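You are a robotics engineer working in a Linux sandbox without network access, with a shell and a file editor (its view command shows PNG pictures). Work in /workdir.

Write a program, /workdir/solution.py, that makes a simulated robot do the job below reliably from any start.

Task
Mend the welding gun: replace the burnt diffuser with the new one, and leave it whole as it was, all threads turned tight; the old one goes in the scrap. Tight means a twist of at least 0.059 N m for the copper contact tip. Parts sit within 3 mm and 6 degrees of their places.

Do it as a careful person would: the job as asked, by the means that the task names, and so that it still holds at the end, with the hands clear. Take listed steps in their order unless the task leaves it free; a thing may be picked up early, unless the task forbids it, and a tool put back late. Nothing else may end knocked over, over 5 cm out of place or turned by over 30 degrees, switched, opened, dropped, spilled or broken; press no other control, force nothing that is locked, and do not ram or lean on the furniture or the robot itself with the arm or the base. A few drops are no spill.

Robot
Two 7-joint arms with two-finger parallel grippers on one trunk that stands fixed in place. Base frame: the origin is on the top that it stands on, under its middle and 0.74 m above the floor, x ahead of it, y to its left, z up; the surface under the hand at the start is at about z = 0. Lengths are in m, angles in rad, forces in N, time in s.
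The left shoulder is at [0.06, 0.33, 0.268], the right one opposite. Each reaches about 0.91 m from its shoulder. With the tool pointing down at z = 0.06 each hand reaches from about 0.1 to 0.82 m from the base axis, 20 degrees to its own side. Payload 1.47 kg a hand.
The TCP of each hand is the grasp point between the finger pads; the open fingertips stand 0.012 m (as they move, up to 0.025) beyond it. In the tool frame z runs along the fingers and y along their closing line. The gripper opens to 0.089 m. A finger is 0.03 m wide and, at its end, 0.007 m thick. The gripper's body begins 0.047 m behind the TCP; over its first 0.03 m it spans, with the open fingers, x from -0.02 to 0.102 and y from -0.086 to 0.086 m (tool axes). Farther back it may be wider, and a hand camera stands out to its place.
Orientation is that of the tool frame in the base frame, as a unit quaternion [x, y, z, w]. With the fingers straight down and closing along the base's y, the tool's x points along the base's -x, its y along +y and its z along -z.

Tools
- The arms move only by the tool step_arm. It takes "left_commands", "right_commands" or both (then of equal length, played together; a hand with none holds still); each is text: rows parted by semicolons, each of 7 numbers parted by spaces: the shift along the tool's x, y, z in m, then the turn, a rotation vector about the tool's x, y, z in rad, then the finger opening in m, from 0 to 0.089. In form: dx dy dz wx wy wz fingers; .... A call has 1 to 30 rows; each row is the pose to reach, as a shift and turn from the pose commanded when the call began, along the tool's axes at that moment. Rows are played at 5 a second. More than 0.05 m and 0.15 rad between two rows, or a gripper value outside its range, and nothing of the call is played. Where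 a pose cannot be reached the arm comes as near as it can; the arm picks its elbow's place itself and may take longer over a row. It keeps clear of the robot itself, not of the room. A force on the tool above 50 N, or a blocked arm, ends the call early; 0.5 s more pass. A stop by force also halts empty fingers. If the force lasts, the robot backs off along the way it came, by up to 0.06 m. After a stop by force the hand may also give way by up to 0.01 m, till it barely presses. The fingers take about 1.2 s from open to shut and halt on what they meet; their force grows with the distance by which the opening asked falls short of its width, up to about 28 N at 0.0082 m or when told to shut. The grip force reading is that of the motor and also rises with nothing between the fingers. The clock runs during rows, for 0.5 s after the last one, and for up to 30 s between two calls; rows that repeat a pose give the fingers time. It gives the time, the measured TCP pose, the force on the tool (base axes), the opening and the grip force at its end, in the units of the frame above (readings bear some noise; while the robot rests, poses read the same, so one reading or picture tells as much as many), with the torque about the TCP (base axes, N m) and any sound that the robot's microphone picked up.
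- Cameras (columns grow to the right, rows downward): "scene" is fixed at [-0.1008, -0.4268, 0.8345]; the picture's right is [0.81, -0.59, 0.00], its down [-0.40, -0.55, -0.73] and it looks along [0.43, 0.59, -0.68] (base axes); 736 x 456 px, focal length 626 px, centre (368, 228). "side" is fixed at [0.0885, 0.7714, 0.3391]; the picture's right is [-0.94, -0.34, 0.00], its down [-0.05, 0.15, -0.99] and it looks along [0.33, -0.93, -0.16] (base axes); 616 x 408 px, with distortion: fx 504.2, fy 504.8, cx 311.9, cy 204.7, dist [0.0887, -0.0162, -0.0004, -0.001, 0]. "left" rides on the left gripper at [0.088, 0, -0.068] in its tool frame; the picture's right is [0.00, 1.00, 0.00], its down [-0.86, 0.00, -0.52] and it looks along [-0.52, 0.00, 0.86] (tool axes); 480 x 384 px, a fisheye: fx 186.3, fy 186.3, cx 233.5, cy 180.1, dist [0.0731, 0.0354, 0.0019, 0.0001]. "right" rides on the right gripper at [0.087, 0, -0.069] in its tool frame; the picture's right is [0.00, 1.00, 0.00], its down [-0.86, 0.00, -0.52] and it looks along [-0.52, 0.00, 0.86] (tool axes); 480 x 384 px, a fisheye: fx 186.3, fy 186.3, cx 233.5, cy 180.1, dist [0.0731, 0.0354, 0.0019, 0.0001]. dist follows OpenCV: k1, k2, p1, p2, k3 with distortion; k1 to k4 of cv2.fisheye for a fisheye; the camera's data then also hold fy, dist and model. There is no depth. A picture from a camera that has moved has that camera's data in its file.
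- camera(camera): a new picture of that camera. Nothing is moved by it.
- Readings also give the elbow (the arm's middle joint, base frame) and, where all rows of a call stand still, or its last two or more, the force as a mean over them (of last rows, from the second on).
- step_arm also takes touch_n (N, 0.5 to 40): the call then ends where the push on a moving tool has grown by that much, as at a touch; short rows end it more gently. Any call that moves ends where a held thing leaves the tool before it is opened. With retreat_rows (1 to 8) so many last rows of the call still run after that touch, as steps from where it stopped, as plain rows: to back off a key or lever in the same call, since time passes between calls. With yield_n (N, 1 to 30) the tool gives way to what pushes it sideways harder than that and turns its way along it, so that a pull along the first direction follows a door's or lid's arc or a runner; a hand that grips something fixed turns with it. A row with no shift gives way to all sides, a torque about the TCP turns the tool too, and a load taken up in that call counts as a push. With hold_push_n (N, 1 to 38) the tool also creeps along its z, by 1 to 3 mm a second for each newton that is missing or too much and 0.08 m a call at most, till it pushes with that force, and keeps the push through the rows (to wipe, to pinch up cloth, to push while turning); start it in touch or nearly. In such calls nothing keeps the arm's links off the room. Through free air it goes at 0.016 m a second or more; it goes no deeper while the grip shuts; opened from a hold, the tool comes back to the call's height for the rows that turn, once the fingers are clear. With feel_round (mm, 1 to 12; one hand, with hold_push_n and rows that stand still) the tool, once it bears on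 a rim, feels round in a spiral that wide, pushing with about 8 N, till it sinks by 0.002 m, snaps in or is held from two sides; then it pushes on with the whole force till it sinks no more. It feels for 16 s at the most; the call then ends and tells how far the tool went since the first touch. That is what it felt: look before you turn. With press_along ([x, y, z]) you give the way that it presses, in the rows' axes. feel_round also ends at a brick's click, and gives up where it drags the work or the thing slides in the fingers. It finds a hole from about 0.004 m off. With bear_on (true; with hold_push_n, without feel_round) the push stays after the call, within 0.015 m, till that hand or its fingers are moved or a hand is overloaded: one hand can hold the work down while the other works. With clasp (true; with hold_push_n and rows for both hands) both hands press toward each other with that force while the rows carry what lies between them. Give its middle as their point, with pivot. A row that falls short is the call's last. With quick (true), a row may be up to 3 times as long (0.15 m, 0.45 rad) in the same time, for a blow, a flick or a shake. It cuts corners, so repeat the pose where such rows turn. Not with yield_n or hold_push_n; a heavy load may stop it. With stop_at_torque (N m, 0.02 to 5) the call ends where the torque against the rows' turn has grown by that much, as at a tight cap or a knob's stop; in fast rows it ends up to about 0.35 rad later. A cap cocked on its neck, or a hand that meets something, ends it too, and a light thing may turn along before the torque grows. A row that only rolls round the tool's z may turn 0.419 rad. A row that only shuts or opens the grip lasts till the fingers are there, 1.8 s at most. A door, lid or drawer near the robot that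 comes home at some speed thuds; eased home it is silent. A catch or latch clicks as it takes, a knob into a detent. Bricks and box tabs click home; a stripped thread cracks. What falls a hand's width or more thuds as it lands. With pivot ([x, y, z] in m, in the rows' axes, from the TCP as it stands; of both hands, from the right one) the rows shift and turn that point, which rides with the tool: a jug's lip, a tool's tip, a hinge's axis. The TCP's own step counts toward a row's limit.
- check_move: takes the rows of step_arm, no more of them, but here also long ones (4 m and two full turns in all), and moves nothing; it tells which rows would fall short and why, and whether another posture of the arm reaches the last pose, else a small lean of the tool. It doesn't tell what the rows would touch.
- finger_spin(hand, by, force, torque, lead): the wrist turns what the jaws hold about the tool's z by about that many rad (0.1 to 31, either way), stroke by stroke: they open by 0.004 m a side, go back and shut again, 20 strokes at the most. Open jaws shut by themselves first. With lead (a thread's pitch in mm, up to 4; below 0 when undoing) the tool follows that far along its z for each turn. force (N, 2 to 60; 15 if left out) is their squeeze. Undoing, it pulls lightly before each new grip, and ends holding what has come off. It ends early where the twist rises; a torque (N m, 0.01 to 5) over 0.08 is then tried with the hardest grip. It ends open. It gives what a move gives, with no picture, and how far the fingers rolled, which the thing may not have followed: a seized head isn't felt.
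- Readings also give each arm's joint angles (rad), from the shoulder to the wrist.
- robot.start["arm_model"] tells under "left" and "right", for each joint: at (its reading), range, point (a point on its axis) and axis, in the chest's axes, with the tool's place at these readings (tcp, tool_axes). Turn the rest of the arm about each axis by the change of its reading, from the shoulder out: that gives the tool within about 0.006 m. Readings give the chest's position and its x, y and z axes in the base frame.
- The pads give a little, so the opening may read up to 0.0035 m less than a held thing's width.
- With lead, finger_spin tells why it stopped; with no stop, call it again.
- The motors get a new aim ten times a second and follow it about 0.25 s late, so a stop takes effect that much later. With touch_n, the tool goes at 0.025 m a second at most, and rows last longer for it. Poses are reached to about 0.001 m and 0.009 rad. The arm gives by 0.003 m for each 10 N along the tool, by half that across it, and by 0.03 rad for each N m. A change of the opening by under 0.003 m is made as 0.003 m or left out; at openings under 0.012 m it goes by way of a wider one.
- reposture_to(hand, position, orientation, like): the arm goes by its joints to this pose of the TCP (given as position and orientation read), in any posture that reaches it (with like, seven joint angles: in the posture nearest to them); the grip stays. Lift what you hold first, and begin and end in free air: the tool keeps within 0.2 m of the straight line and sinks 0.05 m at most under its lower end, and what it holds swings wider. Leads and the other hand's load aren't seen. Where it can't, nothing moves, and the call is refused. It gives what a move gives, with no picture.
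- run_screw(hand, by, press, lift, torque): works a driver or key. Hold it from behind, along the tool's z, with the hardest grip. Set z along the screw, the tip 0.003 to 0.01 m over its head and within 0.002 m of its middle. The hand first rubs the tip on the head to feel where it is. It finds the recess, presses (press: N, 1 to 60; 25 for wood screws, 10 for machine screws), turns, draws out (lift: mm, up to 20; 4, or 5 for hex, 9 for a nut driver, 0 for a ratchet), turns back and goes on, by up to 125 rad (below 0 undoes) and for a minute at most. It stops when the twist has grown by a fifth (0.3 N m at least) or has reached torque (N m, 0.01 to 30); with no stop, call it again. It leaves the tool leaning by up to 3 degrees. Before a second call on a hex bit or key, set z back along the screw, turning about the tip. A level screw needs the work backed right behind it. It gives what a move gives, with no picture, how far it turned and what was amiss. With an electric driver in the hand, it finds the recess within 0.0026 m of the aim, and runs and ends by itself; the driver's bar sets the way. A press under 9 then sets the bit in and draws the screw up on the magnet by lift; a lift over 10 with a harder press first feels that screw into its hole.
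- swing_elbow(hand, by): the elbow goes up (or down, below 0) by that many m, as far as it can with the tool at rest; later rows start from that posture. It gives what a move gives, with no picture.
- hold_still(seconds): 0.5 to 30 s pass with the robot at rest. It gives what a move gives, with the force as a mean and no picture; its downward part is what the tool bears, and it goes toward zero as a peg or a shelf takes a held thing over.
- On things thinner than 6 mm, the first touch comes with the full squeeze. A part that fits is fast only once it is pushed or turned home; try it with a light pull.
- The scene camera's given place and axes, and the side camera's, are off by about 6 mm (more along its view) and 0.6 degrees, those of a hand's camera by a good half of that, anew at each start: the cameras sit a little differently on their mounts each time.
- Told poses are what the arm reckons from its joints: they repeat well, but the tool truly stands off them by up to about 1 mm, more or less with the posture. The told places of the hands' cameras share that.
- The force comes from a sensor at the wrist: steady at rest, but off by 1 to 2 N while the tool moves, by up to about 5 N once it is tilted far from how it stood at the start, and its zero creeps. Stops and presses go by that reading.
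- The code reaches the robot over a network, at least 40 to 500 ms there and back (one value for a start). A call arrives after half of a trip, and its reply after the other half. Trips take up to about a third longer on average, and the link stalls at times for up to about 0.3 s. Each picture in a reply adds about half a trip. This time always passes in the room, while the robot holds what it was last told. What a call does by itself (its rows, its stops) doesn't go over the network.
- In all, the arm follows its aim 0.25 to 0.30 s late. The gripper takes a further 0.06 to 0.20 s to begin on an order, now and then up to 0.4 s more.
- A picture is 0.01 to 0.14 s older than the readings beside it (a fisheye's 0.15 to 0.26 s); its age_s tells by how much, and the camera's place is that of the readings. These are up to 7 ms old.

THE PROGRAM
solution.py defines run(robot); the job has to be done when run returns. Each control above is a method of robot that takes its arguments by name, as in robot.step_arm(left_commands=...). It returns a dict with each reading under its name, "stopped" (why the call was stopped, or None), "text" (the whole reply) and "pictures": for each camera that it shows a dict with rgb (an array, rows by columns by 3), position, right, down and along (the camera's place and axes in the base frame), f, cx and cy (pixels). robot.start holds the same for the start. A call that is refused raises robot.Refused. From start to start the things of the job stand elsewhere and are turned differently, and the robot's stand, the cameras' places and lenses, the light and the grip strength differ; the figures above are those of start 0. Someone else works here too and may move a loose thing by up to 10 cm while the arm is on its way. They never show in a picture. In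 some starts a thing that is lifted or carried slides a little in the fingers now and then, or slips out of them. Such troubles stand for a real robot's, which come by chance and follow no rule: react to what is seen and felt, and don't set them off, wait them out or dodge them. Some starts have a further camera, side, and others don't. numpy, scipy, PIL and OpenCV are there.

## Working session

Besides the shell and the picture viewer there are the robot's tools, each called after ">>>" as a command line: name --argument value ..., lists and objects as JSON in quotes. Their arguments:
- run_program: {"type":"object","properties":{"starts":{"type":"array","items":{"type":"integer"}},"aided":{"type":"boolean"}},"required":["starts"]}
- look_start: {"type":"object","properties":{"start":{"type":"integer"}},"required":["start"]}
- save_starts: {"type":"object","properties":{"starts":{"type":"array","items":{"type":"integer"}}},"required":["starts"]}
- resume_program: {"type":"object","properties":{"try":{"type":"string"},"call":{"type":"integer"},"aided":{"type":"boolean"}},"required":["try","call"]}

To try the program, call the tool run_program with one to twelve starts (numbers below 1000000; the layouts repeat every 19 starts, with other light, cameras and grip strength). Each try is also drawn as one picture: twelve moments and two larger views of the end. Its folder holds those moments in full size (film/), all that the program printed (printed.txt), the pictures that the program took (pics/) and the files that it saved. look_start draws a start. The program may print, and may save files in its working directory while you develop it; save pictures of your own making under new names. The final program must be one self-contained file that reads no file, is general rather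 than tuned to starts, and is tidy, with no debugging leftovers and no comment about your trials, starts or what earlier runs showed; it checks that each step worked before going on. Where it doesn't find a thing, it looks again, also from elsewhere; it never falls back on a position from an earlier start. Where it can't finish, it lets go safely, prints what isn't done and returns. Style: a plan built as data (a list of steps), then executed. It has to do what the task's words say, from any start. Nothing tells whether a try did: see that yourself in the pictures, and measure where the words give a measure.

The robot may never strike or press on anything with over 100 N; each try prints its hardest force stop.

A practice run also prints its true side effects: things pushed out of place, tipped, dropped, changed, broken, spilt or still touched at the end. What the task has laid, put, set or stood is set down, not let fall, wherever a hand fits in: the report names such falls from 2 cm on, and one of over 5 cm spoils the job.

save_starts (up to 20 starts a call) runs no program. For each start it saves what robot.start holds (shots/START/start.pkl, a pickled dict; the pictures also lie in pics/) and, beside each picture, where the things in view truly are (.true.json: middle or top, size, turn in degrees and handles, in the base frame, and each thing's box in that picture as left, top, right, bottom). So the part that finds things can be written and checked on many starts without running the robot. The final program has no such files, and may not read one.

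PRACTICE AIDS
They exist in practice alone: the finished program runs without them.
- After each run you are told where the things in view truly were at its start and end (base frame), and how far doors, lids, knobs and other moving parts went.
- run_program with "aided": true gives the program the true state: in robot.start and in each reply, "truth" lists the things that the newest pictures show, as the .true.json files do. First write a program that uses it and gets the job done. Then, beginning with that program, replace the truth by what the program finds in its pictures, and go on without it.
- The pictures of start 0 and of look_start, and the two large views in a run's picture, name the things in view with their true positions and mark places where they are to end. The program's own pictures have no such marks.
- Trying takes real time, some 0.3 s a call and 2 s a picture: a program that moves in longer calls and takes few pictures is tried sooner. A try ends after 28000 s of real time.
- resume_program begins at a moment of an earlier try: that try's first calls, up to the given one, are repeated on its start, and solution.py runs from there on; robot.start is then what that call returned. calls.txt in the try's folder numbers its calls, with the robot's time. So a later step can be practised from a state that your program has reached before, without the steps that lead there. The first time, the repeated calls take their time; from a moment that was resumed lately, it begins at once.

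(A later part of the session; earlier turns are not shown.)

```bash
cd /workdir; mkdir -p view; python3 -c "
from PIL import Image
import os
for g in range(0,19,6):
    W=Image.new('RGB',(736*2,456*3))
    for i,s in enumerate(range(g,min(g+6,19))):
        im=Image.open(f'shots/{s}/pics/000_scene.png'); print(s,im.size, Image.open(f'shots/{s}/pics/000_left.png').size, Image.open(f'shots/{s}/pics/000_right.png').size)
        W.paste(im.resize((736,456)),((i%2)*736,(i//2)*456))
    W.save(f'view/scenes{g}.png')
"; for s in $(seq 0 18); do cat shots/$s/pics/000_right.json; echo; done
```

```text
0 (736, 456) (480, 384) (480, 384)
1 (736, 456) (480, 384) (480, 384)
2 (736, 456) (480, 384) (480, 384)
3 (736, 456) (480, 384) (480, 384)
4 (736, 456) (480, 384) (480, 384)
5 (736, 456) (480, 384) (480, 384)
6 (736, 456) (480, 384) (480, 384)
7 (736, 456) (480, 384) (480, 384)
8 (736, 456) (480, 384) (480, 384)
9 (736, 456) (480, 384) (480, 384)
10 (736, 456) (480, 384) (480, 384)
11 (736, 456) (480, 384) (480, 384)
12 (736, 456) (480, 384) (480, 384)
13 (736, 456) (480, 384) (480, 384)
14 (736, 456) (480, 384) (480, 384)
15 (736, 456) (480, 384) (480, 384)
16 (736, 456) (480, 384) (480, 384)
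17 (736, 456) (480, 384) (480, 384)
18 (736, 456) (480, 384) (480, 384)
{"position": [0.2758, -0.144, 0.4218], "right": [-0.003, 1.0, -0.0009], "down": [0.8565, 0.0031, 0.5162], "along": [0.5162, 0.0007, -0.8565], "f": 186.3, "cx": 233.5, "cy": 180.1, "fy": 186.3, "dist": [0.0731, 0.0354, 0.0019, 0.0001], "model": "fisheye", "age_s": 0.238}
{"position": [0.2668, -0.1707, 0.4285], "right": [0.0006, 1.0, 0.0005], "down": [0.8556, -0.0008, 0.5177], "along": [0.5177, 0.0001, -0.8556], "f": 186.3, "cx": 233.5, "cy": 180.1, "fy": 186.3, "dist": [0.0731, 0.0354, 0.0019, 0.0001], "model": "fisheye", "age_s": 0.207}
{"position": [0.2919, -0.0984, 0.5161], "right": [-0.0021, 1.0, -0.0011], "down": [0.8561, 0.0024, 0.5167], "along": [0.5167, 0.0001, -0.8561], "f": 186.3, "cx": 233.5, "cy": 180.1, "fy": 186.3, "dist": [0.0731, 0.0354, 0.0019, 0.0001], "model": "fisheye", "age_s": 0.219}
{"position": [0.2743, -0.1547, 0.4464], "right": [-0.0012, 1.0, -0.0013], "down": [0.8559, 0.0017, 0.5171], "along": [0.5171, -0.0005, -0.8559], "f": 186.3, "cx": 233.5, "cy": 180.1, "fy": 186.3, "dist": [0.0731, 0.0354, 0.0019, 0.0001], "model": "fisheye", "age_s": 0.237}
{"position": [0.2395, -0.2166, 0.4392], "right": [-0.0025, 1.0, 0.0023], "down": [0.8559, 0.0009, 0.5171], "along": [0.5171, 0.0032, -0.8559], "f": 186.3, "cx": 233.5, "cy": 180.1, "fy": 186.3, "dist": [0.0731, 0.0354, 0.0019, 0.0001], "model": "fisheye", "age_s": 0.229}
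{"position": [0.3092, -0.4923, 0.435], "right": [0.0017, 1.0, -0.0005], "down": [0.8562, -0.0012, 0.5167], "along": [0.5167, -0.0014, -0.8562], "f": 186.3, "cx": 233.5, "cy": 180.1, "fy": 186.3, "dist": [0.0731, 0.0354, 0.0019, 0.0001], "model": "fisheye", "age_s": 0.189}
{"position": [0.2642, -0.1732, 0.5043], "right": [-0.0012, 1.0, -0.0014], "down": [0.8558, 0.0017, 0.5172], "along": [0.5172, -0.0007, -0.8558], "f": 186.3, "cx": 233.5, "cy": 180.1, "fy": 186.3, "dist": [0.0731, 0.0354, 0.0019, 0.0001], "model": "fisheye", "age_s": 0.226}
{"position": [0.259, -0.308, 0.4297], "right": [0.001, 1.0, -0.0001], "down": [0.8555, -0.0008, 0.5178], "along": [0.5178, -0.0006, -0.8555], "f": 186.3, "cx": 233.5, "cy": 180.1, "fy": 186.3, "dist": [0.0731, 0.0354, 0.0019, 0.0001], "model": "fisheye", "age_s": 0.229}
{"position": [0.29, -0.1121, 0.5029], "right": [0.0006, 1.0, 0.0022], "down": [0.8559, -0.0017, 0.517], "along": [0.517, 0.0016, -0.8559], "f": 186.3, "cx": 233.5, "cy": 180.1, "fy": 186.3, "dist": [0.0731, 0.0354, 0.0019, 0.0001], "model": "fisheye", "age_s": 0.229}
{"position": [0.2902, -0.1061, 0.4688], "right": [-0.0002, 1.0, 0.0013], "down": [0.8543, -0.0004, 0.5198], "along": [0.5198, 0.0012, -0.8543], "f": 186.3, "cx": 233.5, "cy": 180.1, "fy": 186.3, "dist": [0.0731, 0.0354, 0.0019, 0.0001], "model": "fisheye", "age_s": 0.225}
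{"position": [0.2714, -0.1629, 0.4851], "right": [0.0014, 1.0, 0.0017], "down": [0.8565, -0.0021, 0.5161], "along": [0.5161, 0.0007, -0.8565], "f": 186.3, "cx": 233.5, "cy": 180.1, "fy": 186.3, "dist": [0.0731, 0.0354, 0.0019, 0.0001], "model": "fisheye", "age_s": 0.195}
{"position": [0.3454, -0.2534, 0.4667], "right": [0.001, 1.0, 0.0011], "down": [0.8562, -0.0015, 0.5167], "along": [0.5167, 0.0004, -0.8562], "f": 186.3, "cx": 233.5, "cy": 180.1, "fy": 186.3, "dist": [0.0731, 0.0354, 0.0019, 0.0001], "model": "fisheye", "age_s": 0.206}
{"position": [0.2974, -0.0707, 0.4471], "right": [0.0012, 1.0, -0.0007], "down": [0.8562, -0.0007, 0.5167], "along": [0.5167, -0.0012, -0.8562], "f": 186.3, "cx": 233.5, "cy": 180.1, "fy": 186.3, "dist": [0.0731, 0.0354, 0.0019, 0.0001], "model": "fisheye", "age_s": 0.219}
{"position": [0.186, -0.2826, 0.5141], "right": [0.0011, 1.0, -0.002], "down": [0.8548, 0.0001, 0.5189], "along": [0.5189, -0.0023, -0.8548], "f": 186.3, "cx": 233.5, "cy": 180.1, "fy": 186.3, "dist": [0.0731, 0.0354, 0.0019, 0.0001], "model": "fisheye", "age_s": 0.19}
{"position": [0.2352, -0.2224, 0.4507], "right": [0.0025, 1.0, 0.0011], "down": [0.8575, -0.0027, 0.5146], "along": [0.5146, -0.0004, -0.8575], "f": 186.3, "cx": 233.5, "cy": 180.1, "fy": 186.3, "dist": [0.0731, 0.0354, 0.0019, 0.0001], "model": "fisheye", "age_s": 0.172}
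{"position": [0.291, -0.0994, 0.5035], "right": [0.0013, 1.0, 0.0002], "down": [0.8557, -0.0012, 0.5175], "along": [0.5175, -0.0005, -0.8557], "f": 186.3, "cx": 233.5, "cy": 180.1, "fy": 186.3, "dist": [0.0731, 0.0354, 0.0019, 0.0001], "model": "fisheye", "age_s": 0.19}
{"position": [0.2269, -0.2332, 0.5175], "right": [0.0008, 1.0, 0.0008], "down": [0.8563, -0.0011, 0.5164], "along": [0.5164, 0.0004, -0.8563], "f": 186.3, "cx": 233.5, "cy": 180.1, "fy": 186.3, "dist": [0.0731, 0.0354, 0.0019, 0.0001], "model": "fisheye", "age_s": 0.177}
{"position": [0.2603, -0.1793, 0.43], "right": [0.0, 1.0, 0.0003], "down": [0.8561, -0.0001, 0.5169], "along": [0.5169, 0.0003, -0.8561], "f": 186.3, "cx": 233.5, "cy": 180.1, "fy": 186.3, "dist": [0.0731, 0.0354, 0.0019, 0.0001], "model": "fisheye", "age_s": 0.261}
{"position": [0.2968, -0.0845, 0.5232], "right": [-0.0001, 1.0, 0.0004], "down": [0.8563, -0.0001, 0.5165], "along": [0.5165, 0.0004, -0.8563], "f": 186.3, "cx": 233.5, "cy": 180.1, "fy": 186.3, "dist": [0.0731, 0.0354, 0.0019, 0.0001], "model": "fisheye", "age_s": 0.154}
```

View /workdir/view/scenes0.png

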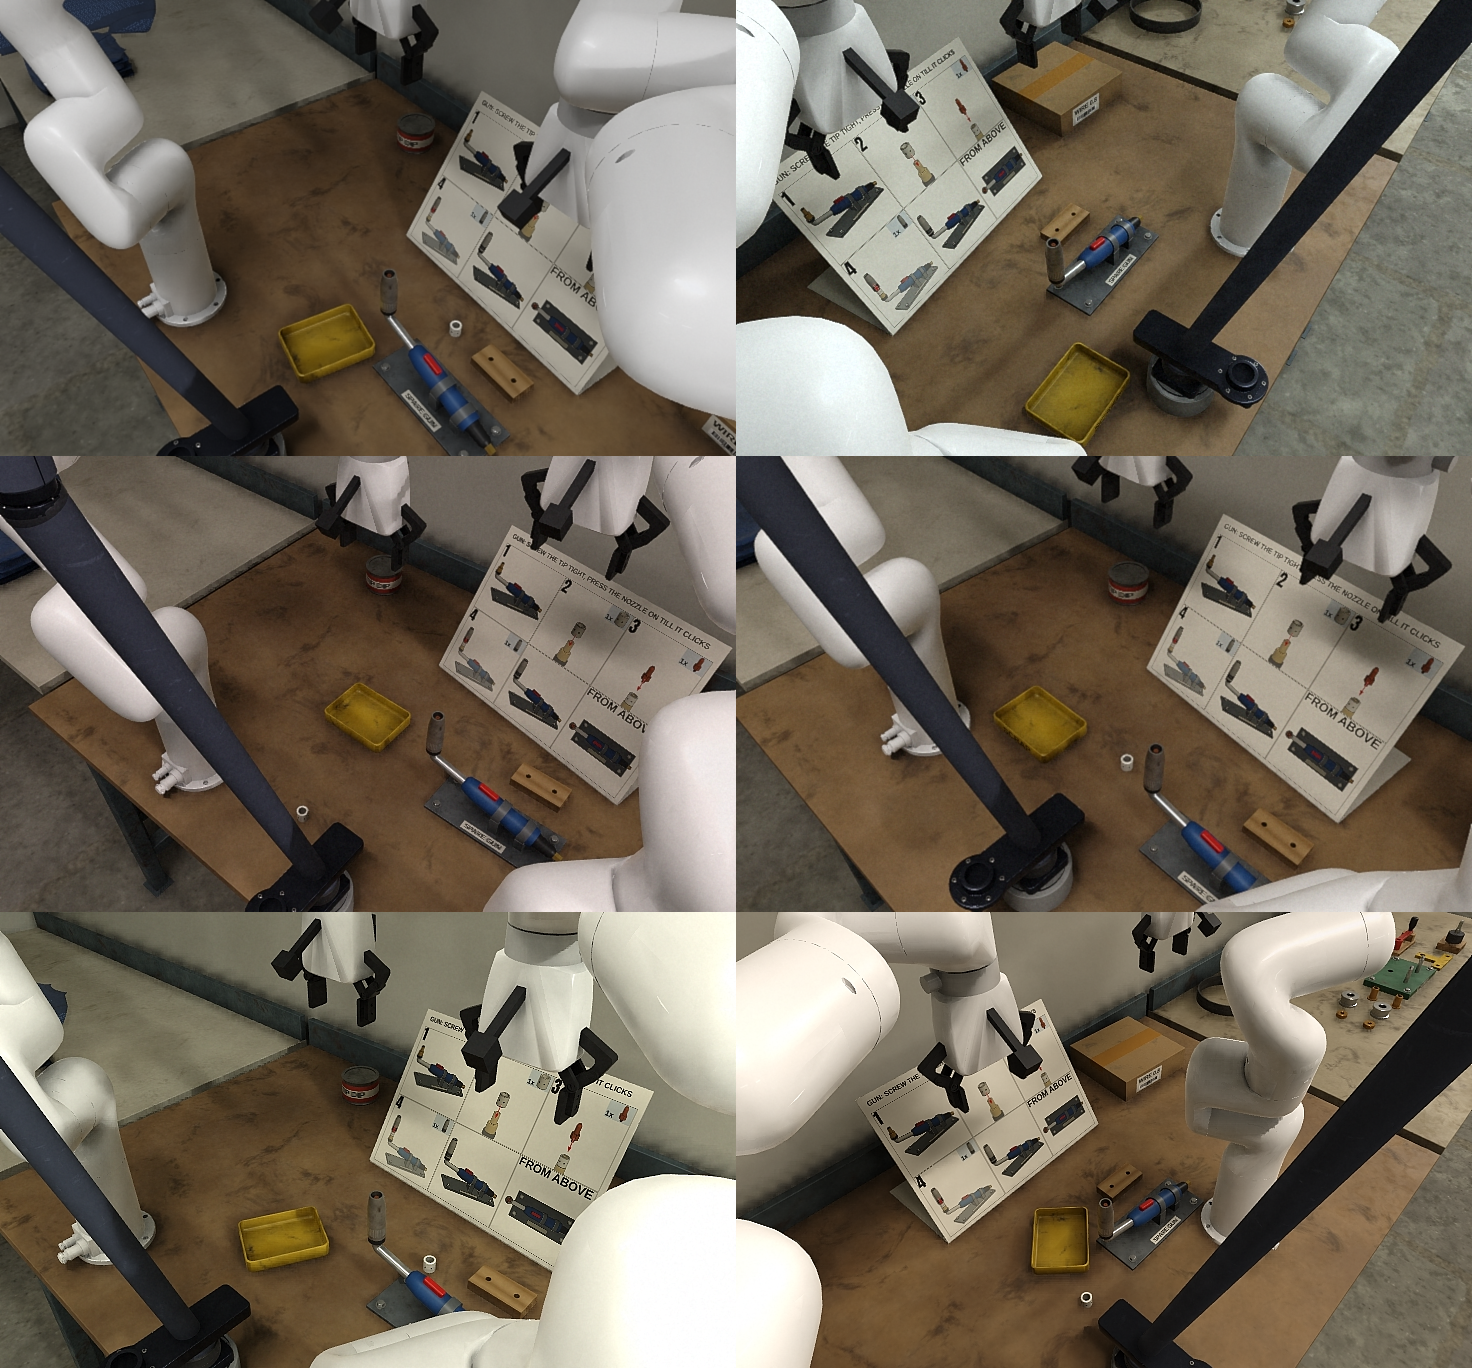

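View /workdir/view/scenes6.png

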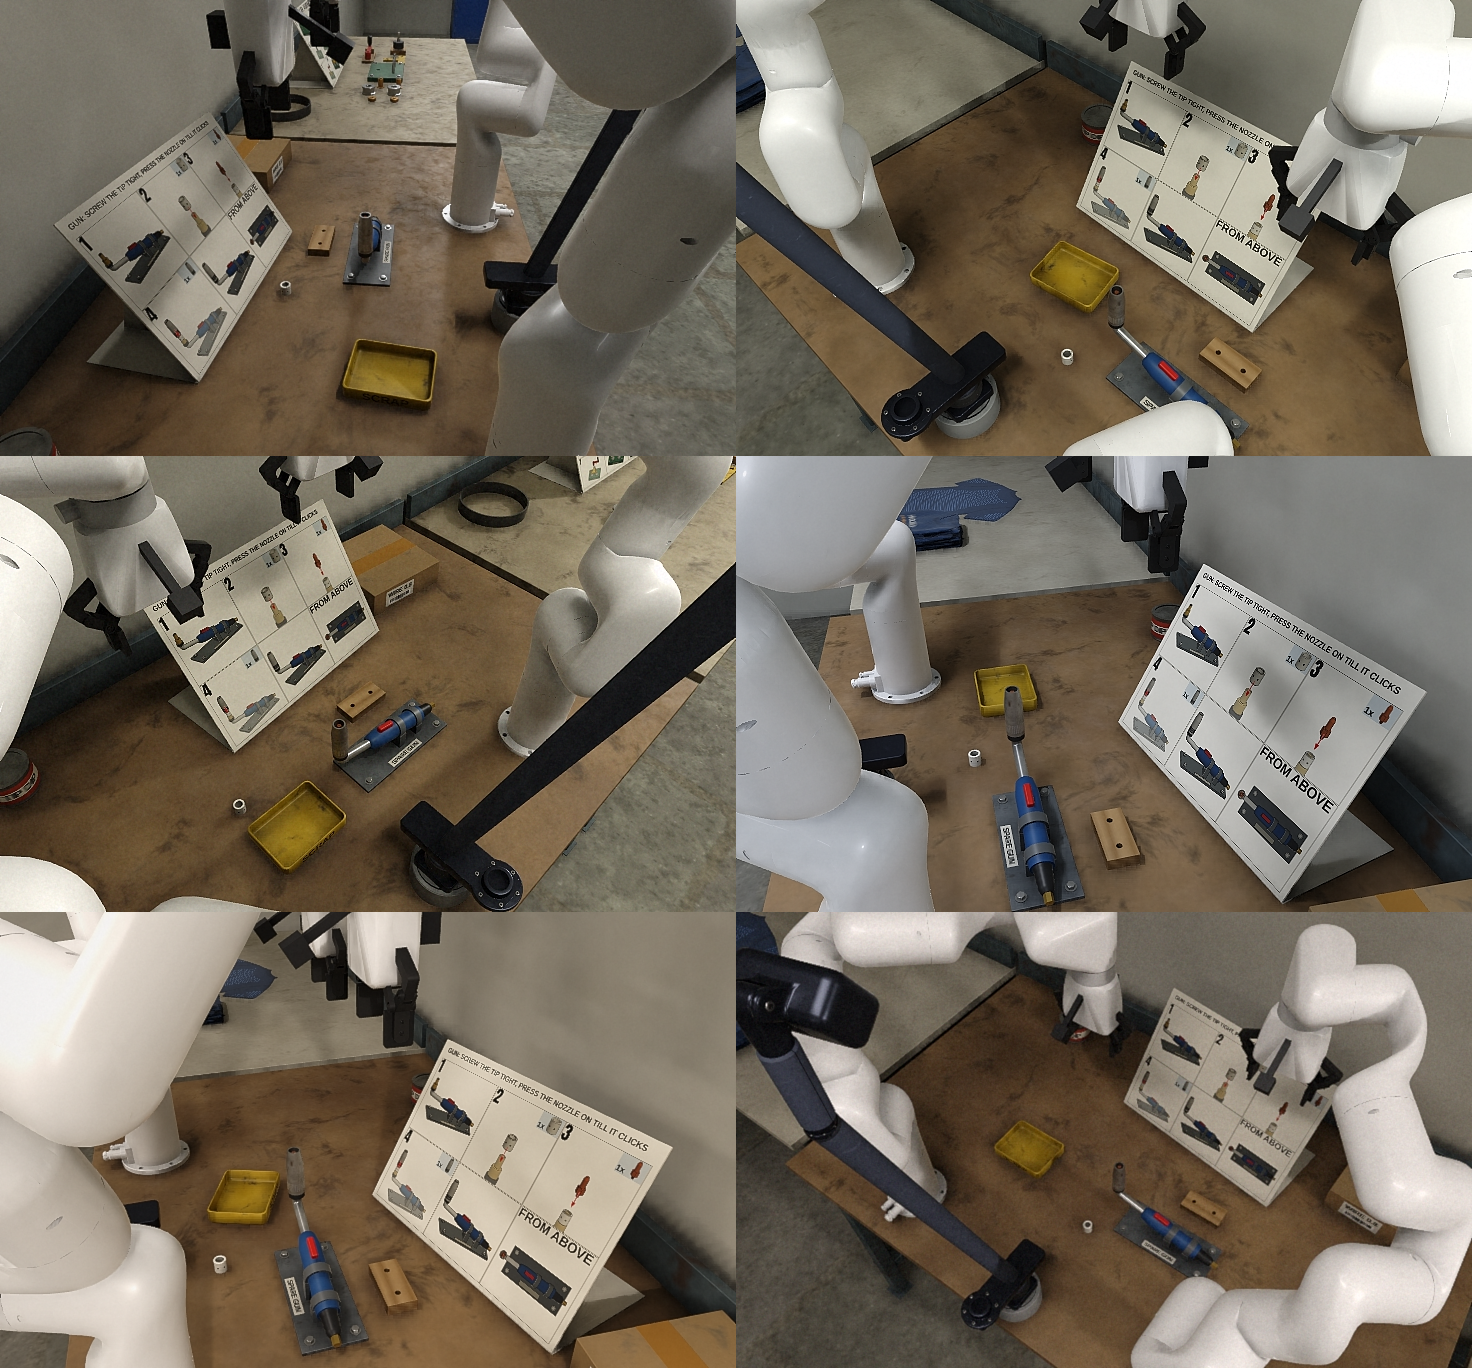

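```bash
cd /workdir; python3 -c "
from PIL import Image
a=Image.open('shots/9/pics/000_scene.png').crop((370,90,710,456)).resize((1020,1098),Image.LANCZOS); a.save('view/a.png')
W=Image.new('RGB',(616*2,408*3))
i=0
import os
for s in range(19):
    p=f'shots/{s}/pics/000_side.png'
    if os.path.exists(p) and i<6:
        W.paste(Image.open(p),((i%2)*616,(i//2)*408)); i+=1
W.save('view/b.png')
"
```

```text
(no output)
```

View /workdir/view/a.png

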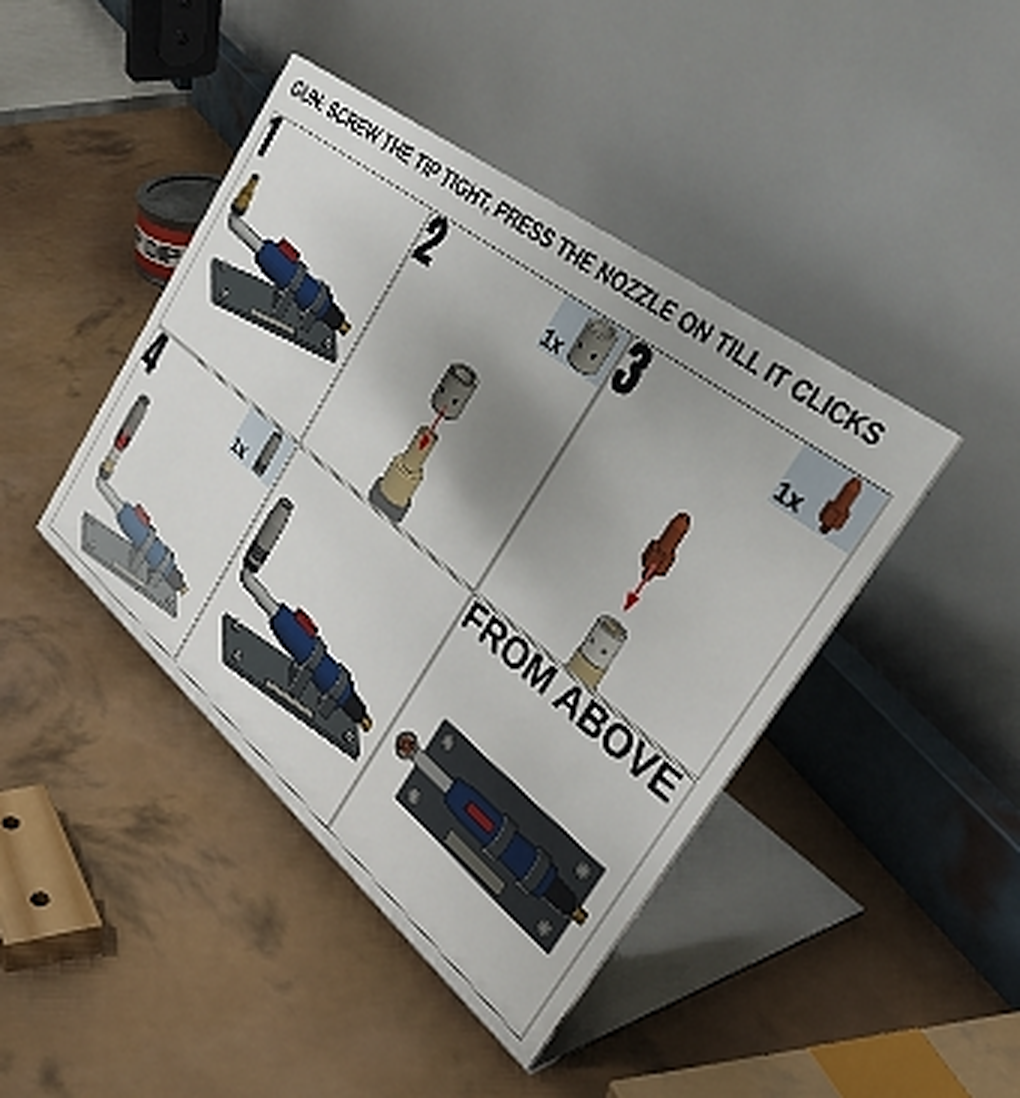

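View /workdir/view/b.png

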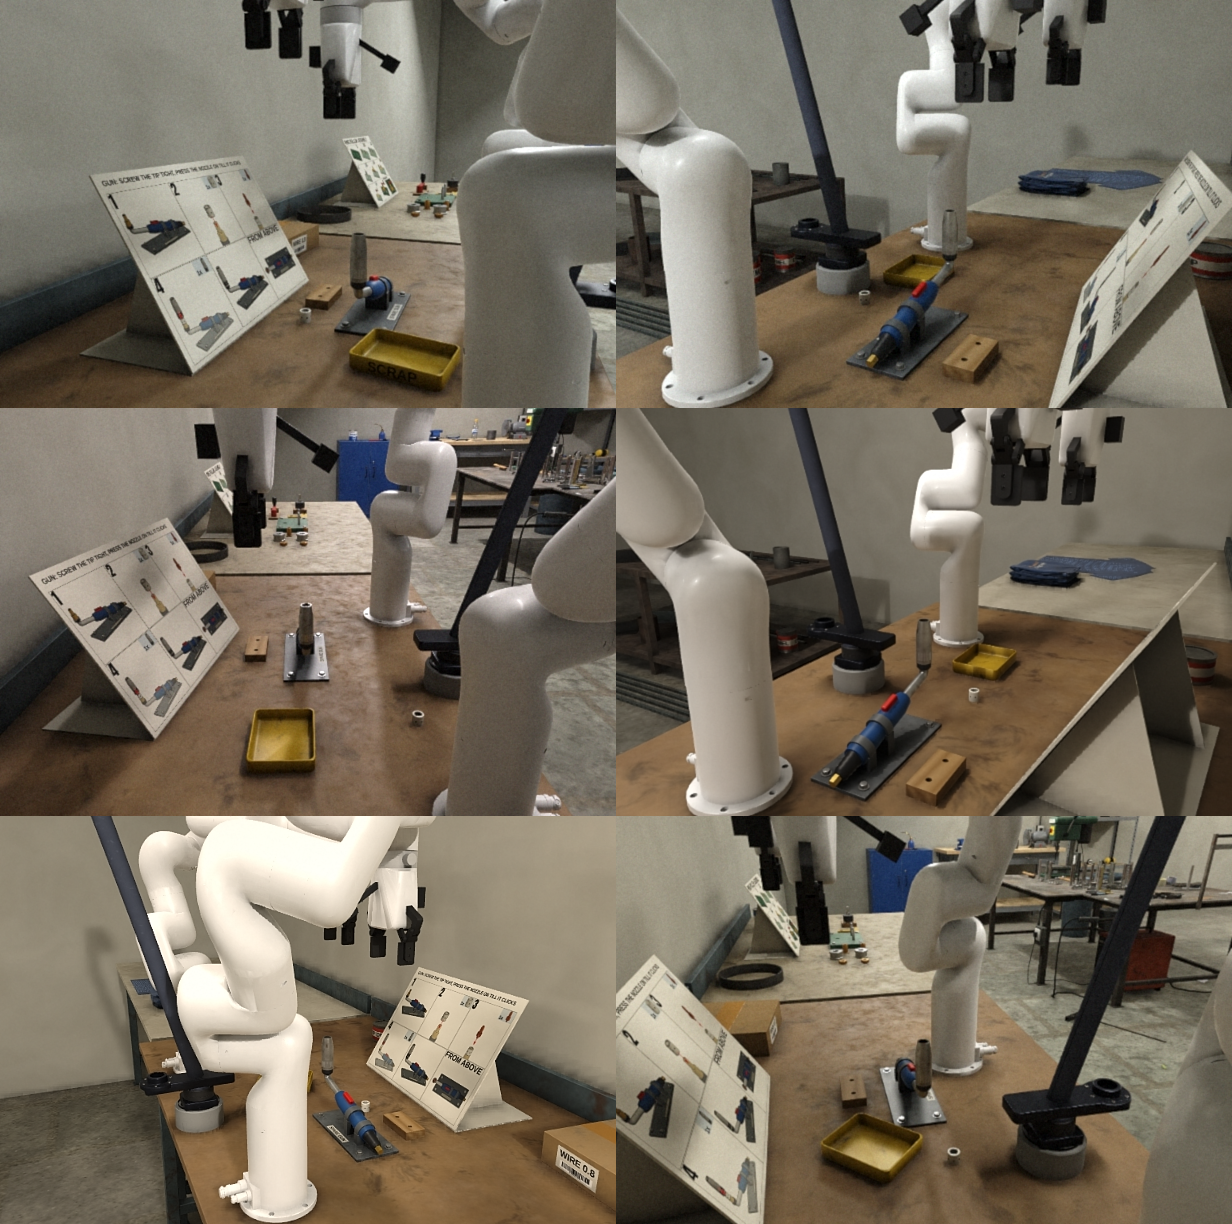

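```bash
mkdir -p /workdir/dev && cd /workdir && cat > dev/lib0.py <<'EOF'
import numpy as np, time, pickle
from scipy.spatial.transform import Rotation as Rot
R0 = np.diag([-1., 1., -1.])
def down(yaw): return Rot.from_euler('z', yaw).as_matrix() @ R0
class Arm:
    def __init__(s, robot, hand, opening=None):
        s.robot, s.hand = robot, hand
        s.r = robot.start
        s.open = s.r[hand+'_grip_width'] if opening is None else opening
        s.open = min(s.open, 0.089)
    @property
    def p(s): return np.array(s.r[s.hand+'_position'])
    @property
    def R(s): return Rot.from_quat(s.r[s.hand+'_orientation']).as_matrix()
    @property
    def yaw(s): R=s.R; return np.arctan2(-R[1,0], -R[0,0])
    @property
    def F(s): return np.array(s.r[s.hand+'_force'])
    @property
    def M(s): return np.array(s.r[s.hand+'_moment'])
    @property
    def w(s): return s.r[s.hand+'_grip_width']
    def show(s, tag=''):
        r=s.r; h=s.hand
        print(f"{tag:14s} t={r['t']:.1f} p={s.p.round(4)} yaw={np.degrees(s.yaw):.1f} F={s.F} M={s.M} w={s.w} g={r[h+'_grasp_force']} stop={r['stopped']}")
        for k in r:
            if k not in ('stopped','text','t','pictures','truth','chest position','chest axes','arm_model') and not k.startswith(('left_','right_')): print('      ',k,':',r[k])
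    def text(s, rows): return '; '.join(' '.join(f'{v:.5f}' for v in r) for r in rows)
    def rows(s, rows, **kw):
        s.r = s.robot.step_arm(**{s.hand+'_commands': s.text(rows)}, **kw); s.open=rows[-1][6]
        return s.r
    def plan(s, p=None, R=None, opening=None, step=0.04, turn=0.14, hold=0, n=1):
        p = s.p if p is None else np.array(p, float); R = s.R if R is None else R
        o = s.open if opening is None else opening
        d = s.R.T @ (p - s.p); w = Rot.from_matrix(s.R.T @ R).as_rotvec()
        n = max(n, int(np.ceil(max(np.linalg.norm(d)/step, np.linalg.norm(w)/turn))))
        return [[*(d*k/n), *(w*k/n), o] for k in list(range(1,n+1))+[n]*hold]
    def go(s, p=None, R=None, opening=None, step=0.04, turn=0.14, hold=0, n=1, **kw):
        return s.rows(s.plan(p,R,opening,step,turn,hold,n), **kw)
    def by(s, d, step=0.04, hold=0, opening=None, n=1, **kw):
        d = s.R.T @ np.array(d,float); o = s.open if opening is None else opening
        n = max(n, int(np.ceil(np.linalg.norm(d)/step)))
        return s.rows([[*(d*k/n),0,0,0,o] for k in list(range(1,n+1))+[n]*hold], **kw)
    def grip(s, o, n=3, **kw): return s.rows([[0,0,0,0,0,0,o]]*n, **kw)
    def pic(s, cam=None):
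        cam = cam or s.hand
        r = s.robot.camera(camera=cam); return r
def truth(r, name):
    for t in r.get('truth', []):
        if t['name']==name: return t
EOF
cat > dev/e1.py <<'EOF'
def run(robot):
    print(robot.start['truth'])
    L=Arm(robot,'left'); Rr=Arm(robot,'right')
    g=np.array(truth(robot.start,'gas nozzle')['centre']) if isinstance(robot.start['truth'],list) else np.array([.275,.05,.134])
    t0=time.time()
    r=Rr.go([0.33,-0.35,0.36]); print(time.time()-t0, r.keys(), r['pictures'].keys()); print(r['text'])
    L.go([g[0],g[1],0.30],down(0),hold=2); L.show('above')
    r=L.pic(); print(r.keys(), r['text'])
    L.go([g[0],g[1],0.20],down(0),hold=2); L.show('above')
    L.pic()
    r=robot.check_move(left_commands=L.text([[0,0,0,0,0,-1.5,0.05],[0,0,0,0,0,-3.0,0.05],[0,0,0,0,0,-4.5,0.05]])); print(r)
    r=robot.check_move(left_commands=L.text([[0,0,0,0,0,.5,0.05],[0,0,0,0,0,1.0,0.05],[0,0,0,0,0,1.57,0.05]])); print(r)
    L.go([g[0],g[1],0.15],down(0),opening=0.05,hold=2); L.show('around')
    L.pic()
    L.grip(0.0,6); L.show('grip'); print(L.r['text'])
    L.pic()
    for i in range(10):
        L.by([0,0,0.002],hold=2); L.show('pull')
    L.by([0,0,0.07],step=0.01,hold=2); L.show('pull')
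    L.pic(); L.pic('side'); L.pic('scene')
    print(L.r.get('truth'))
EOF
cat dev/lib0.py dev/e1.py > solution.py
```

```text
(no output)
```

>>> run_program --starts '[0]' --aided true

```text
start 0: the program ran to its end; ended at 26 s after 25 calls; force stops 0; side effects: gas nozzle is still touched; picture: runs/002_start0/film.png
truly, at the start (base frame, m): new diffuser middle [0.379, 0.004, 0.01], turned 100.0 degrees; copper contact tip middle [0.275, 0.05, 0.146], turned -90.0 degrees; gas nozzle middle [0.275, 0.05, 0.134], turned -90.0 degrees; scrap top [0.194, 0.104, 0.004], turned 170.0 degrees; tip rest middle [0.38, -0.1, 0.009], turned -90.0 degrees; leaflet middle [0.547, 0.015, 0.133], turned -91.0 degrees
truly, at the end (base frame, m): new diffuser middle [0.379, 0.004, 0.01], turned 100.0 degrees; copper contact tip middle [0.275, 0.05, 0.146], turned -90.0 degrees; gas nozzle middle [0.275, 0.05, 0.223], turned -91.0 degrees; burnt diffuser middle [0.275, 0.05, 0.124], turned -90.0 degrees; scrap top [0.194, 0.104, 0.004], turned 170.0 degrees; scrap tray middle [0.194, 0.104, 0.013], turned 170.0 degrees; tip rest middle [0.38, -0.1, 0.009], turned -90.0 degrees; leaflet middle [0.547, 0.015, 0.133], turned -91.0 degrees
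9]
pull           t=15.3 p=[0.2741 0.0506 0.1515] yaw=0.0 F=[  2.6  -4.7 -14.7] M=[-0.19 -0.22  0.01] w=0.026 g=28.1 stop=None
       left joints allow a turn about the tool's z of : [1.571, -6.109]
pull           t=16.6 p=[0.274  0.0504 0.1533] yaw=0.0 F=[  3.3  -5.6 -15.1] M=[-0.12 -0.15 -0.01] w=0.026 g=28.1 stop=None
       left joints allow a turn about the tool's z of : [1.571, -6.109]
pull           t=17.8 p=[0.274  0.0502 0.1601] yaw=0.1 F=[ 0.1  2.5 -5.4] M=[ 0.15  0.02 -0.01] w=0.026 g=27.7 stop=None
       left joints allow a turn about the tool's z of : [1.745, -6.109]
pull           t=19.1 p=[0.2749 0.0493 0.1649] yaw=0.1 F=[-1.   0.9  0.4] M=[ 0.08  0.04 -0.01] w=0.026 g=28.3 stop=None
       left joints allow a turn about the tool's z of : [1.745, -6.109]
       heard : pop
pull           t=20.3 p=[0.2749 0.0495 0.166 ] yaw=0.1 F=[-0.3  0.2 -1.2] M=[-0.03 -0.05  0.  ] w=0.026 g=27.6 stop=None
       left joints allow a turn about the tool's z of : [1.745, -6.109]
pull           t=21.6 p=[0.2749 0.0496 0.1678] yaw=0.1 F=[ 0.3  0.1 -1.1] M=[-0.02  0.06  0.  ] w=0.026 g=28.1 stop=None
       left joints allow a turn about the tool's z of : [1.745, -6.109]
pull           t=22.8 p=[0.2748 0.0496 0.1704] yaw=0.1 F=[-0.1 -0.1 -1. ] M=[ 0.01 -0.03  0.01] w=0.026 g=27.9 stop=None
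       left joints allow a turn about the tool's z of : [1.745, -6.109]
pull           t=25.4 p=[0.2747 0.0503 0.2399] yaw=0.1 F=[ 0.1 -0.5 -1. ] M=[ 0.09  0.   -0.01] w=0.026 g=27.9 stop=None
       left joints allow a turn about the tool's z of : [1.92, -6.109]
[{'name': 'new diffuser', 'centre': [0.379, 0.004, 0.01], 'size': [0.019, 0.019, 0.02], 'yaw': 100.0, 'tilt': 0, 'foot_top_z': [0.0, 0.02]}, {'name': 'copper contact tip', 'centre': [0.275, 0.05, 0.146], 'size': [0.014, 0.016, 0.04], 'yaw': -90.0, 'tilt': 0, 'foot_top_z': [0.126, 0.166]}, {'name': 'gas nozzle', 'centre': [0.275, 0.05, 0.224], 'size': [0.026, 0.026, 0.072], 'yaw': -91.0, 'tilt': 0, 'foot_top_z': [0.187, 0.26]}, {'name': 'scrap', 'top': [0.194, 0.104, 0.004], 'size': [0.112, 0.082], 'yaw': 170.0}, {'name': 'scrap tray', 'centre': [0.194, 0.104, 0.013], 'size': [0.13, 0.1, 0.025], 'yaw': 170.0, 'tilt': 0, 'foot_top_z': [0.0, 0.025]}, {'name': 'tip rest', 'centre': [0.38, -0.1, 0.009], 'size': [0.09, 0.044, 0.018], 'yaw': -90.0, 'tilt': 0, 'foot_top_z': [0.0, 0.018]}, {'name': 'leaflet', 'centre': [0.547, 0.015, 0.133], 'size': [0.42, 0.193, 0.265], 'yaw': -91.0, 'tilt': 0, 'foot_top_z': [0.0, 0.265]}]
```

```bash
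cd /workdir; ls -R runs/002_start0; cat runs/002_start0/printed.txt | cut -c1-400 | head -120; cat runs/002_start0/calls.txt | cut -c1-200
```

```text
runs/002_start0:
calls.txt
film
film.png
pics
printed.txt
solution.py

runs/002_start0/film:
00_0s.png
01_6s.png
02_6s.png
03_12s.png
04_12s.png
05_17s.png
06_17s.png
07_23s.png
08_23s.png
09_26s.png
10_26s.png
11_26s.png

runs/002_start0/pics:
000_left.json
000_left.png
000_right.json
000_right.png
000_scene.json
000_scene.png
000_side.json
000_side.png
003_left.json
003_left.png
006_left.json
006_left.png
010_left.json
010_left.png
012_left.json
012_left.png
027_left.json
027_left.png
028_side.json
028_side.png
029_scene.json
029_scene.png
[{'name': 'new diffuser', 'centre': [0.379, 0.004, 0.01], 'size': [0.019, 0.019, 0.02], 'yaw': 100.0, 'tilt': 0, 'foot_top_z': [0.0, 0.02]}, {'name': 'copper contact tip', 'centre': [0.275, 0.05, 0.146], 'size': [0.014, 0.016, 0.04], 'yaw': -90.0, 'tilt': 0, 'foot_top_z': [0.126, 0.166]}, {'name': 'gas nozzle', 'centre': [0.275, 0.05, 0.134], 'size': [0.026, 0.026, 0.072], 'yaw': -90.0, 'tilt': 0,
0.8391659259796143 dict_keys(['stopped', 'text', 't', 'left_position', 'left_orientation', 'left_force', 'left_moment', 'left_grip_width', 'left_grasp_force', 'left_joint angles', 'left_elbow', 'right_position', 'right_orientation', 'right_force', 'right_moment', 'right_grip_width', 'right_grasp_force', 'right_joint angles', 'right_elbow', "right joints allow a turn about the tool's z of", 'chest 
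t: 1.8
left_position: [0.355, 0.1654, 0.4318]
left_orientation: [0.0, 1.0, 0.0, 0.0]
left_force: [0.0, 0.0, 0.1]
left_moment: [0.0, 0.01, 0.0]
left_grip_width: 0.0887
left_grasp_force: 0.1
left_joint angles: [1.0, -0.442, -0.34, 1.847, -0.145, 1.714, -2.471]
left_elbow: [0.0311, 0.407, 0.5541]
right_position: [0.3295, -0.3506, 0.3602]
right_orientation: [0.0, 1.0, 0.002, 0.0]
right_force: [0.0, 0.1, -0.4]
right_moment: [-0.01, 0.0, -0.01]
right_grip_width: 0.0887
right_grasp_force: 0.1
right_joint angles: [0.86, -0.887, -0.531, 2.231, -0.405, 1.71, -2.697]
right_elbow: [-0.0491, -0.4979, 0.488]
right joints allow a turn about the tool's z of: [6.283, -1.571]
chest position: [-0.0, 0.0001, 0.268]
chest axes: [[1.0, -0.0001, 0.0], [0.0001, 1.0, 0.0], [0.0, 0.0, 1.0]]
above          t=3.9 p=[0.2747 0.0494 0.3002] yaw=-0.0 F=[-0.1  0.   0.1] M=[ 0.   -0.01  0.  ] w=0.0887 g=0.0 stop=None
       left joints allow a turn about the tool's z of : [1.92, -6.109]
dict_keys(['stopped', 'text', 'taken', 'truth', 'pictures']) taken
above          t=5.7 p=[0.276 0.05  0.2  ] yaw=-0.0 F=[ 0.   0.2 -0.2] M=[-0.02 -0.01  0.  ] w=0.0887 g=0.1 stop=None
       left joints allow a turn about the tool's z of : [1.745, -6.109]
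{'stopped': None, 'text': 'every row is in reach', 'every row is in reach': '', 'truth': [{'name': 'new diffuser', 'centre': [0.379, 0.004, 0.01], 'size': [0.019, 0.019, 0.02], 'yaw': 100.0, 'tilt': 0, 'foot_top_z': [0.0, 0.02]}, {'name': 'copper contact tip', 'centre': [0.275, 0.05, 0.146], 'size': [0.014, 0.016, 0.04], 'yaw': -90.0, 'tilt': 0, 'foot_top_z': [0.126, 0.166]}, {'name': 'gas nozzle'
{'stopped': None, 'text': 'every row is in reach', 'every row is in reach': '', 'truth': [{'name': 'new diffuser', 'centre': [0.379, 0.004, 0.01], 'size': [0.019, 0.019, 0.02], 'yaw': 100.0, 'tilt': 0, 'foot_top_z': [0.0, 0.02]}, {'name': 'copper contact tip', 'centre': [0.275, 0.05, 0.146], 'size': [0.014, 0.016, 0.04], 'yaw': -90.0, 'tilt': 0, 'foot_top_z': [0.126, 0.166]}, {'name': 'gas nozzle'
around         t=7.5 p=[0.2747 0.0499 0.15  ] yaw=0.1 F=[-0.3  0.   0. ] M=[ 0.01 -0.05  0.01] w=0.0499 g=0.0 stop=None
       left joints allow a turn about the tool's z of : [1.571, -6.109]
grip           t=10.2 p=[0.2747 0.05   0.1502] yaw=0.1 F=[-0.2  0.4  0.1] M=[ 0.09 -0.03  0.03] w=0.026 g=27.5 stop=None
       left joints allow a turn about the tool's z of : [1.571, -6.109]
t: 10.2
left_position: [0.2747, 0.05, 0.1502]
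left_orientation: [-0.001, 1.0, -0.001, 0.001]
left_force: [-0.2, 0.4, 0.1]
left_mean force: [-0.33, 0.4, 0.2]
left_moment: [0.09, -0.03, 0.03]
left_grip_width: 0.026
left_grasp_force: 27.5
left_joint angles: [1.061, -0.291, -0.143, 2.578, -0.056, 0.85, -2.18]
left_elbow: [0.05, 0.364, 0.564]
right_position: [0.3296, -0.3501, 0.3601]
right_orientation: [-0.001, 1.0, 0.0, 0.0]
right_force: [0.0, 0.1, -0.3]
right_mean force: [-0.05, 0.11, -0.29]
right_moment: [-0.01, 0.0, -0.01]
right_grip_width: 0.0887
right_grasp_force: 0.0
right_joint angles: [0.86, -0.885, -0.529, 2.231, -0.405, 1.712, -2.697]
right_elbow: [-0.049, -0.497, 0.489]
left joints allow a turn about the tool's z of: [1.571, -6.109]
chest position: [-0.0, 0.0001, 0.268]
chest axes: [[1.0, 0.0, 0.0], [0.0, 1.0, 0.0], [0.0, 0.0, 1.0]]
pull           t=11.6 p=[0.2747 0.05   0.1502] yaw=0.1 F=[ 2.5  0.2 -4.3] M=[ 0.06 -0.1   0.  ] w=0.026 g=27.8 stop=None
       left joints allow a turn about the tool's z of : [1.571, -6.109]
pull           t=12.8 p=[0.2746 0.05   0.1502] yaw=0.1 F=[ 4.  -1.6 -9. ] M=[-0.01 -0.15  0.  ] w=0.026 g=27.9 stop=None
       left joints allow a turn about the tool's z of : [1.571, -6.109]
pull           t=14.0 p=[0.2744 0.0501 0.1503] yaw=0.1 F=[  4.9  -2.8 -13. ] M=[-0.11 -0.21  0.02] w=0.026 g=27.8 stop=None
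       left joints allow a turn about the tool's z of : [1.571, -6.109]
pull           t=15.3 p=[0.2741 0.0506 0.1515] yaw=0.0 F=[  2.6  -4.7 -14.7] M=[-0.19 -0.22  0.01] w=0.026 g=28.1 stop=None
       left joints allow a turn about the tool's z of : [1.571, -6.109]
pull           t=16.6 p=[0.274  0.0504 0.1533] yaw=0.0 F=[  3.3  -5.6 -15.1] M=[-0.12 -0.15 -0.01] w=0.026 g=28.1 stop=None
       left joints allow a turn about the tool's z of : [1.571, -6.109]
pull           t=17.8 p=[0.274  0.0502 0.1601] yaw=0.1 F=[ 0.1  2.5 -5.4] M=[ 0.15  0.02 -0.01] w=0.026 g=27.7 stop=None
       left joints allow a turn about the tool's z of : [1.745, -6.109]
pull           t=19.1 p=[0.2749 0.0493 0.1649] yaw=0.1 F=[-1.   0.9  0.4] M=[ 0.08  0.04 -0.01] w=0.026 g=28.3 stop=None
       left joints allow a turn about the tool's z of : [1.745, -6.109]
       heard : pop
pull           t=20.3 p=[0.2749 0.0495 0.166 ] yaw=0.1 F=[-0.3  0.2 -1.2] M=[-0.03 -0.05  0.  ] w=0.026 g=27.6 stop=None
       left joints allow a turn about the tool's z of : [1.745, -6.109]
pull           t=21.6 p=[0.2749 0.0496 0.1678] yaw=0.1 F=[ 0.3  0.1 -1.1] M=[-0.02  0.06  0.  ] w=0.026 g=28.1 stop=None
       left joints allow a turn about the tool's z of : [1.745, -6.109]
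pull           t=22.8 p=[0.2748 0.0496 0.1704] yaw=0.1 F=[-0.1 -0.1 -1. ] M=[ 0.01 -0.03  0.01] w=0.026 g=27.9 stop=None
       left joints allow a turn about the tool's z of : [1.745, -6.109]
pull           t=25.4 p=[0.2747 0.0503 0.2399] yaw=0.1 F=[ 0.1 -0.5 -1. ] M=[ 0.09  0.   -0.01] w=0.026 g=27.9 stop=None
       left joints allow a turn about the tool's z of : [1.92, -6.109]
[{'name': 'new diffuser', 'centre': [0.379, 0.004, 0.01], 'size': [0.019, 0.019, 0.02], 'yaw': 100.0, 'tilt': 0, 'foot_top_z': [0.0, 0.02]}, {'name': 'copper contact tip', 'centre': [0.275, 0.05, 0.146], 'size': [0.014, 0.016, 0.04], 'yaw': -90.0, 'tilt': 0, 'foot_top_z': [0.126, 0.166]}, {'name': 'gas nozzle', 'centre': [0.275, 0.05, 0.224], 'size': [0.026, 0.026, 0.072], 'yaw': -91.0, 'tilt': 0,
1 1.8 s step_arm
2 3.9 s step_arm
3 4.0 s camera
4 5.7 s step_arm
5 5.8 s camera
6 6.0 s check_move
7 6.1 s check_move
8 7.5 s step_arm
9 7.7 s camera
10 10.2 s step_arm
11 10.3 s camera
12 11.6 s step_arm
13 12.8 s step_arm
14 14.0 s step_arm
15 15.3 s step_arm
16 16.6 s step_arm
17 17.8 s step_arm
18 19.1 s step_arm
19 20.3 s step_arm
20 21.6 s step_arm
21 22.8 s step_arm
22 25.4 s step_arm
23 25.6 s camera
24 25.7 s camera
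25 25.9 s camera
```

View /workdir/runs/002_start0/film.png

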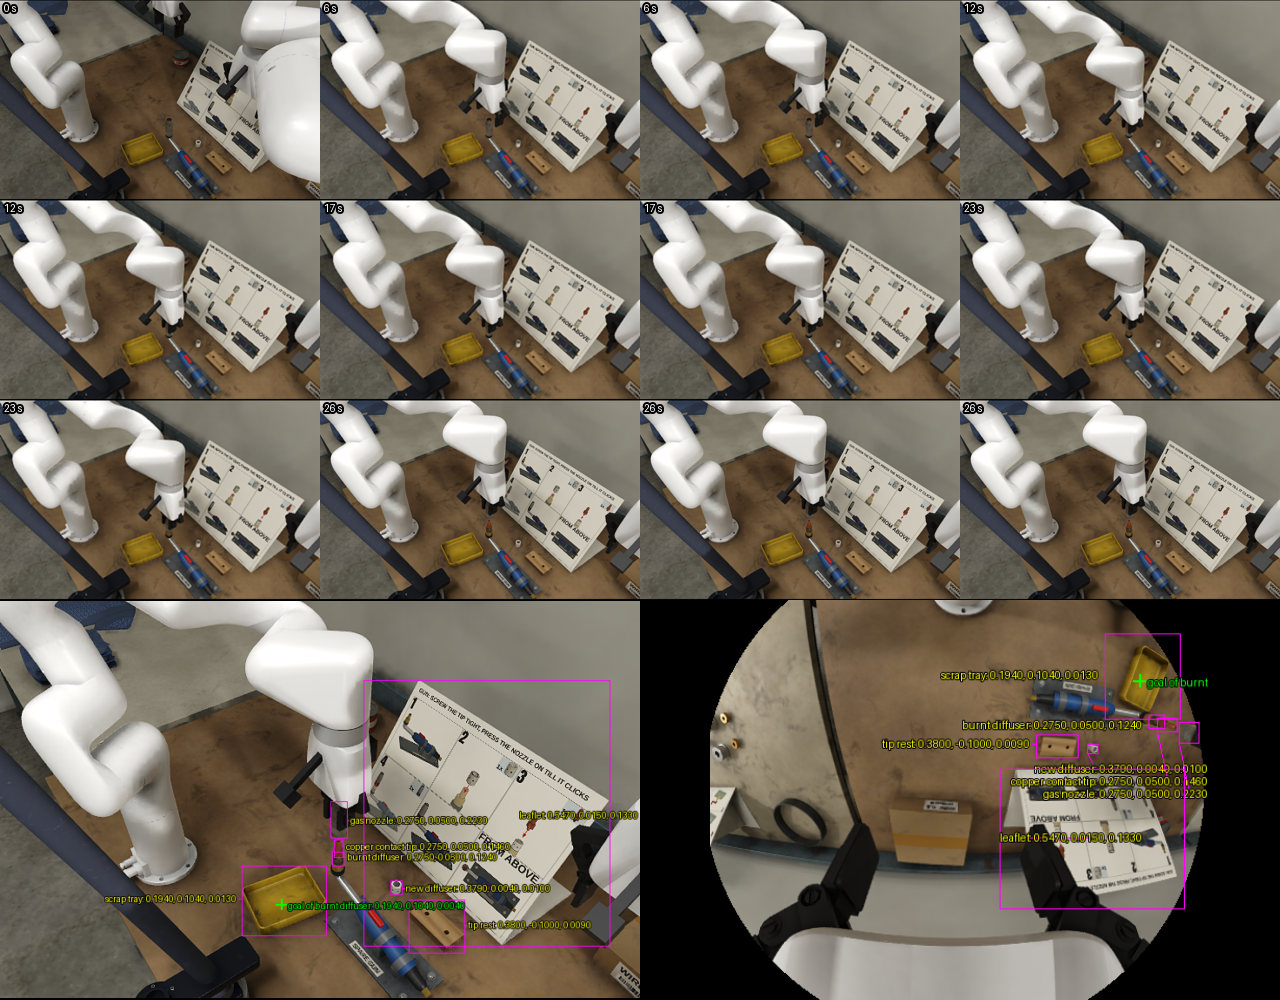

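```bash
cd /workdir; cat > dev/mont.py <<'EOF'
import sys
from PIL import Image, ImageDraw
def mont(files, out, cols=2, scale=1.5, crop=None):
    ims=[]
    for f in files:
        im=Image.open(f).convert('RGB')
        if crop: im=im.crop(crop)
        im=im.resize((int(im.width*scale),int(im.height*scale)),Image.BICUBIC)
        ImageDraw.Draw(im).text((3,3),f.split('/')[-1],fill=(255,255,0)); ims.append(im)
    w=max(i.width for i in ims); h=max(i.height for i in ims)
    W=Image.new('RGB',(w*cols,h*((len(ims)+cols-1)//cols)))
    for k,i in enumerate(ims): W.paste(i,((k%cols)*w,(k//cols)*h))
    W.save(out)
if __name__=='__main__':
    a=sys.argv[1:]
    crop=tuple(map(int,a[3].split(','))) if a[3]!='-' else None
    mont(a[4:],a[0],int(a[1]),float(a[2]),crop)
EOF
P=runs/002_start0/pics; python3 dev/mont.py view/a.png 2 1.6 - $P/003_left.png $P/006_left.png $P/010_left.png $P/027_left.png; python3 dev/mont.py view/b.png 1 5 290,130,450,350 $P/028_side.png
```

```text
(no output)
```

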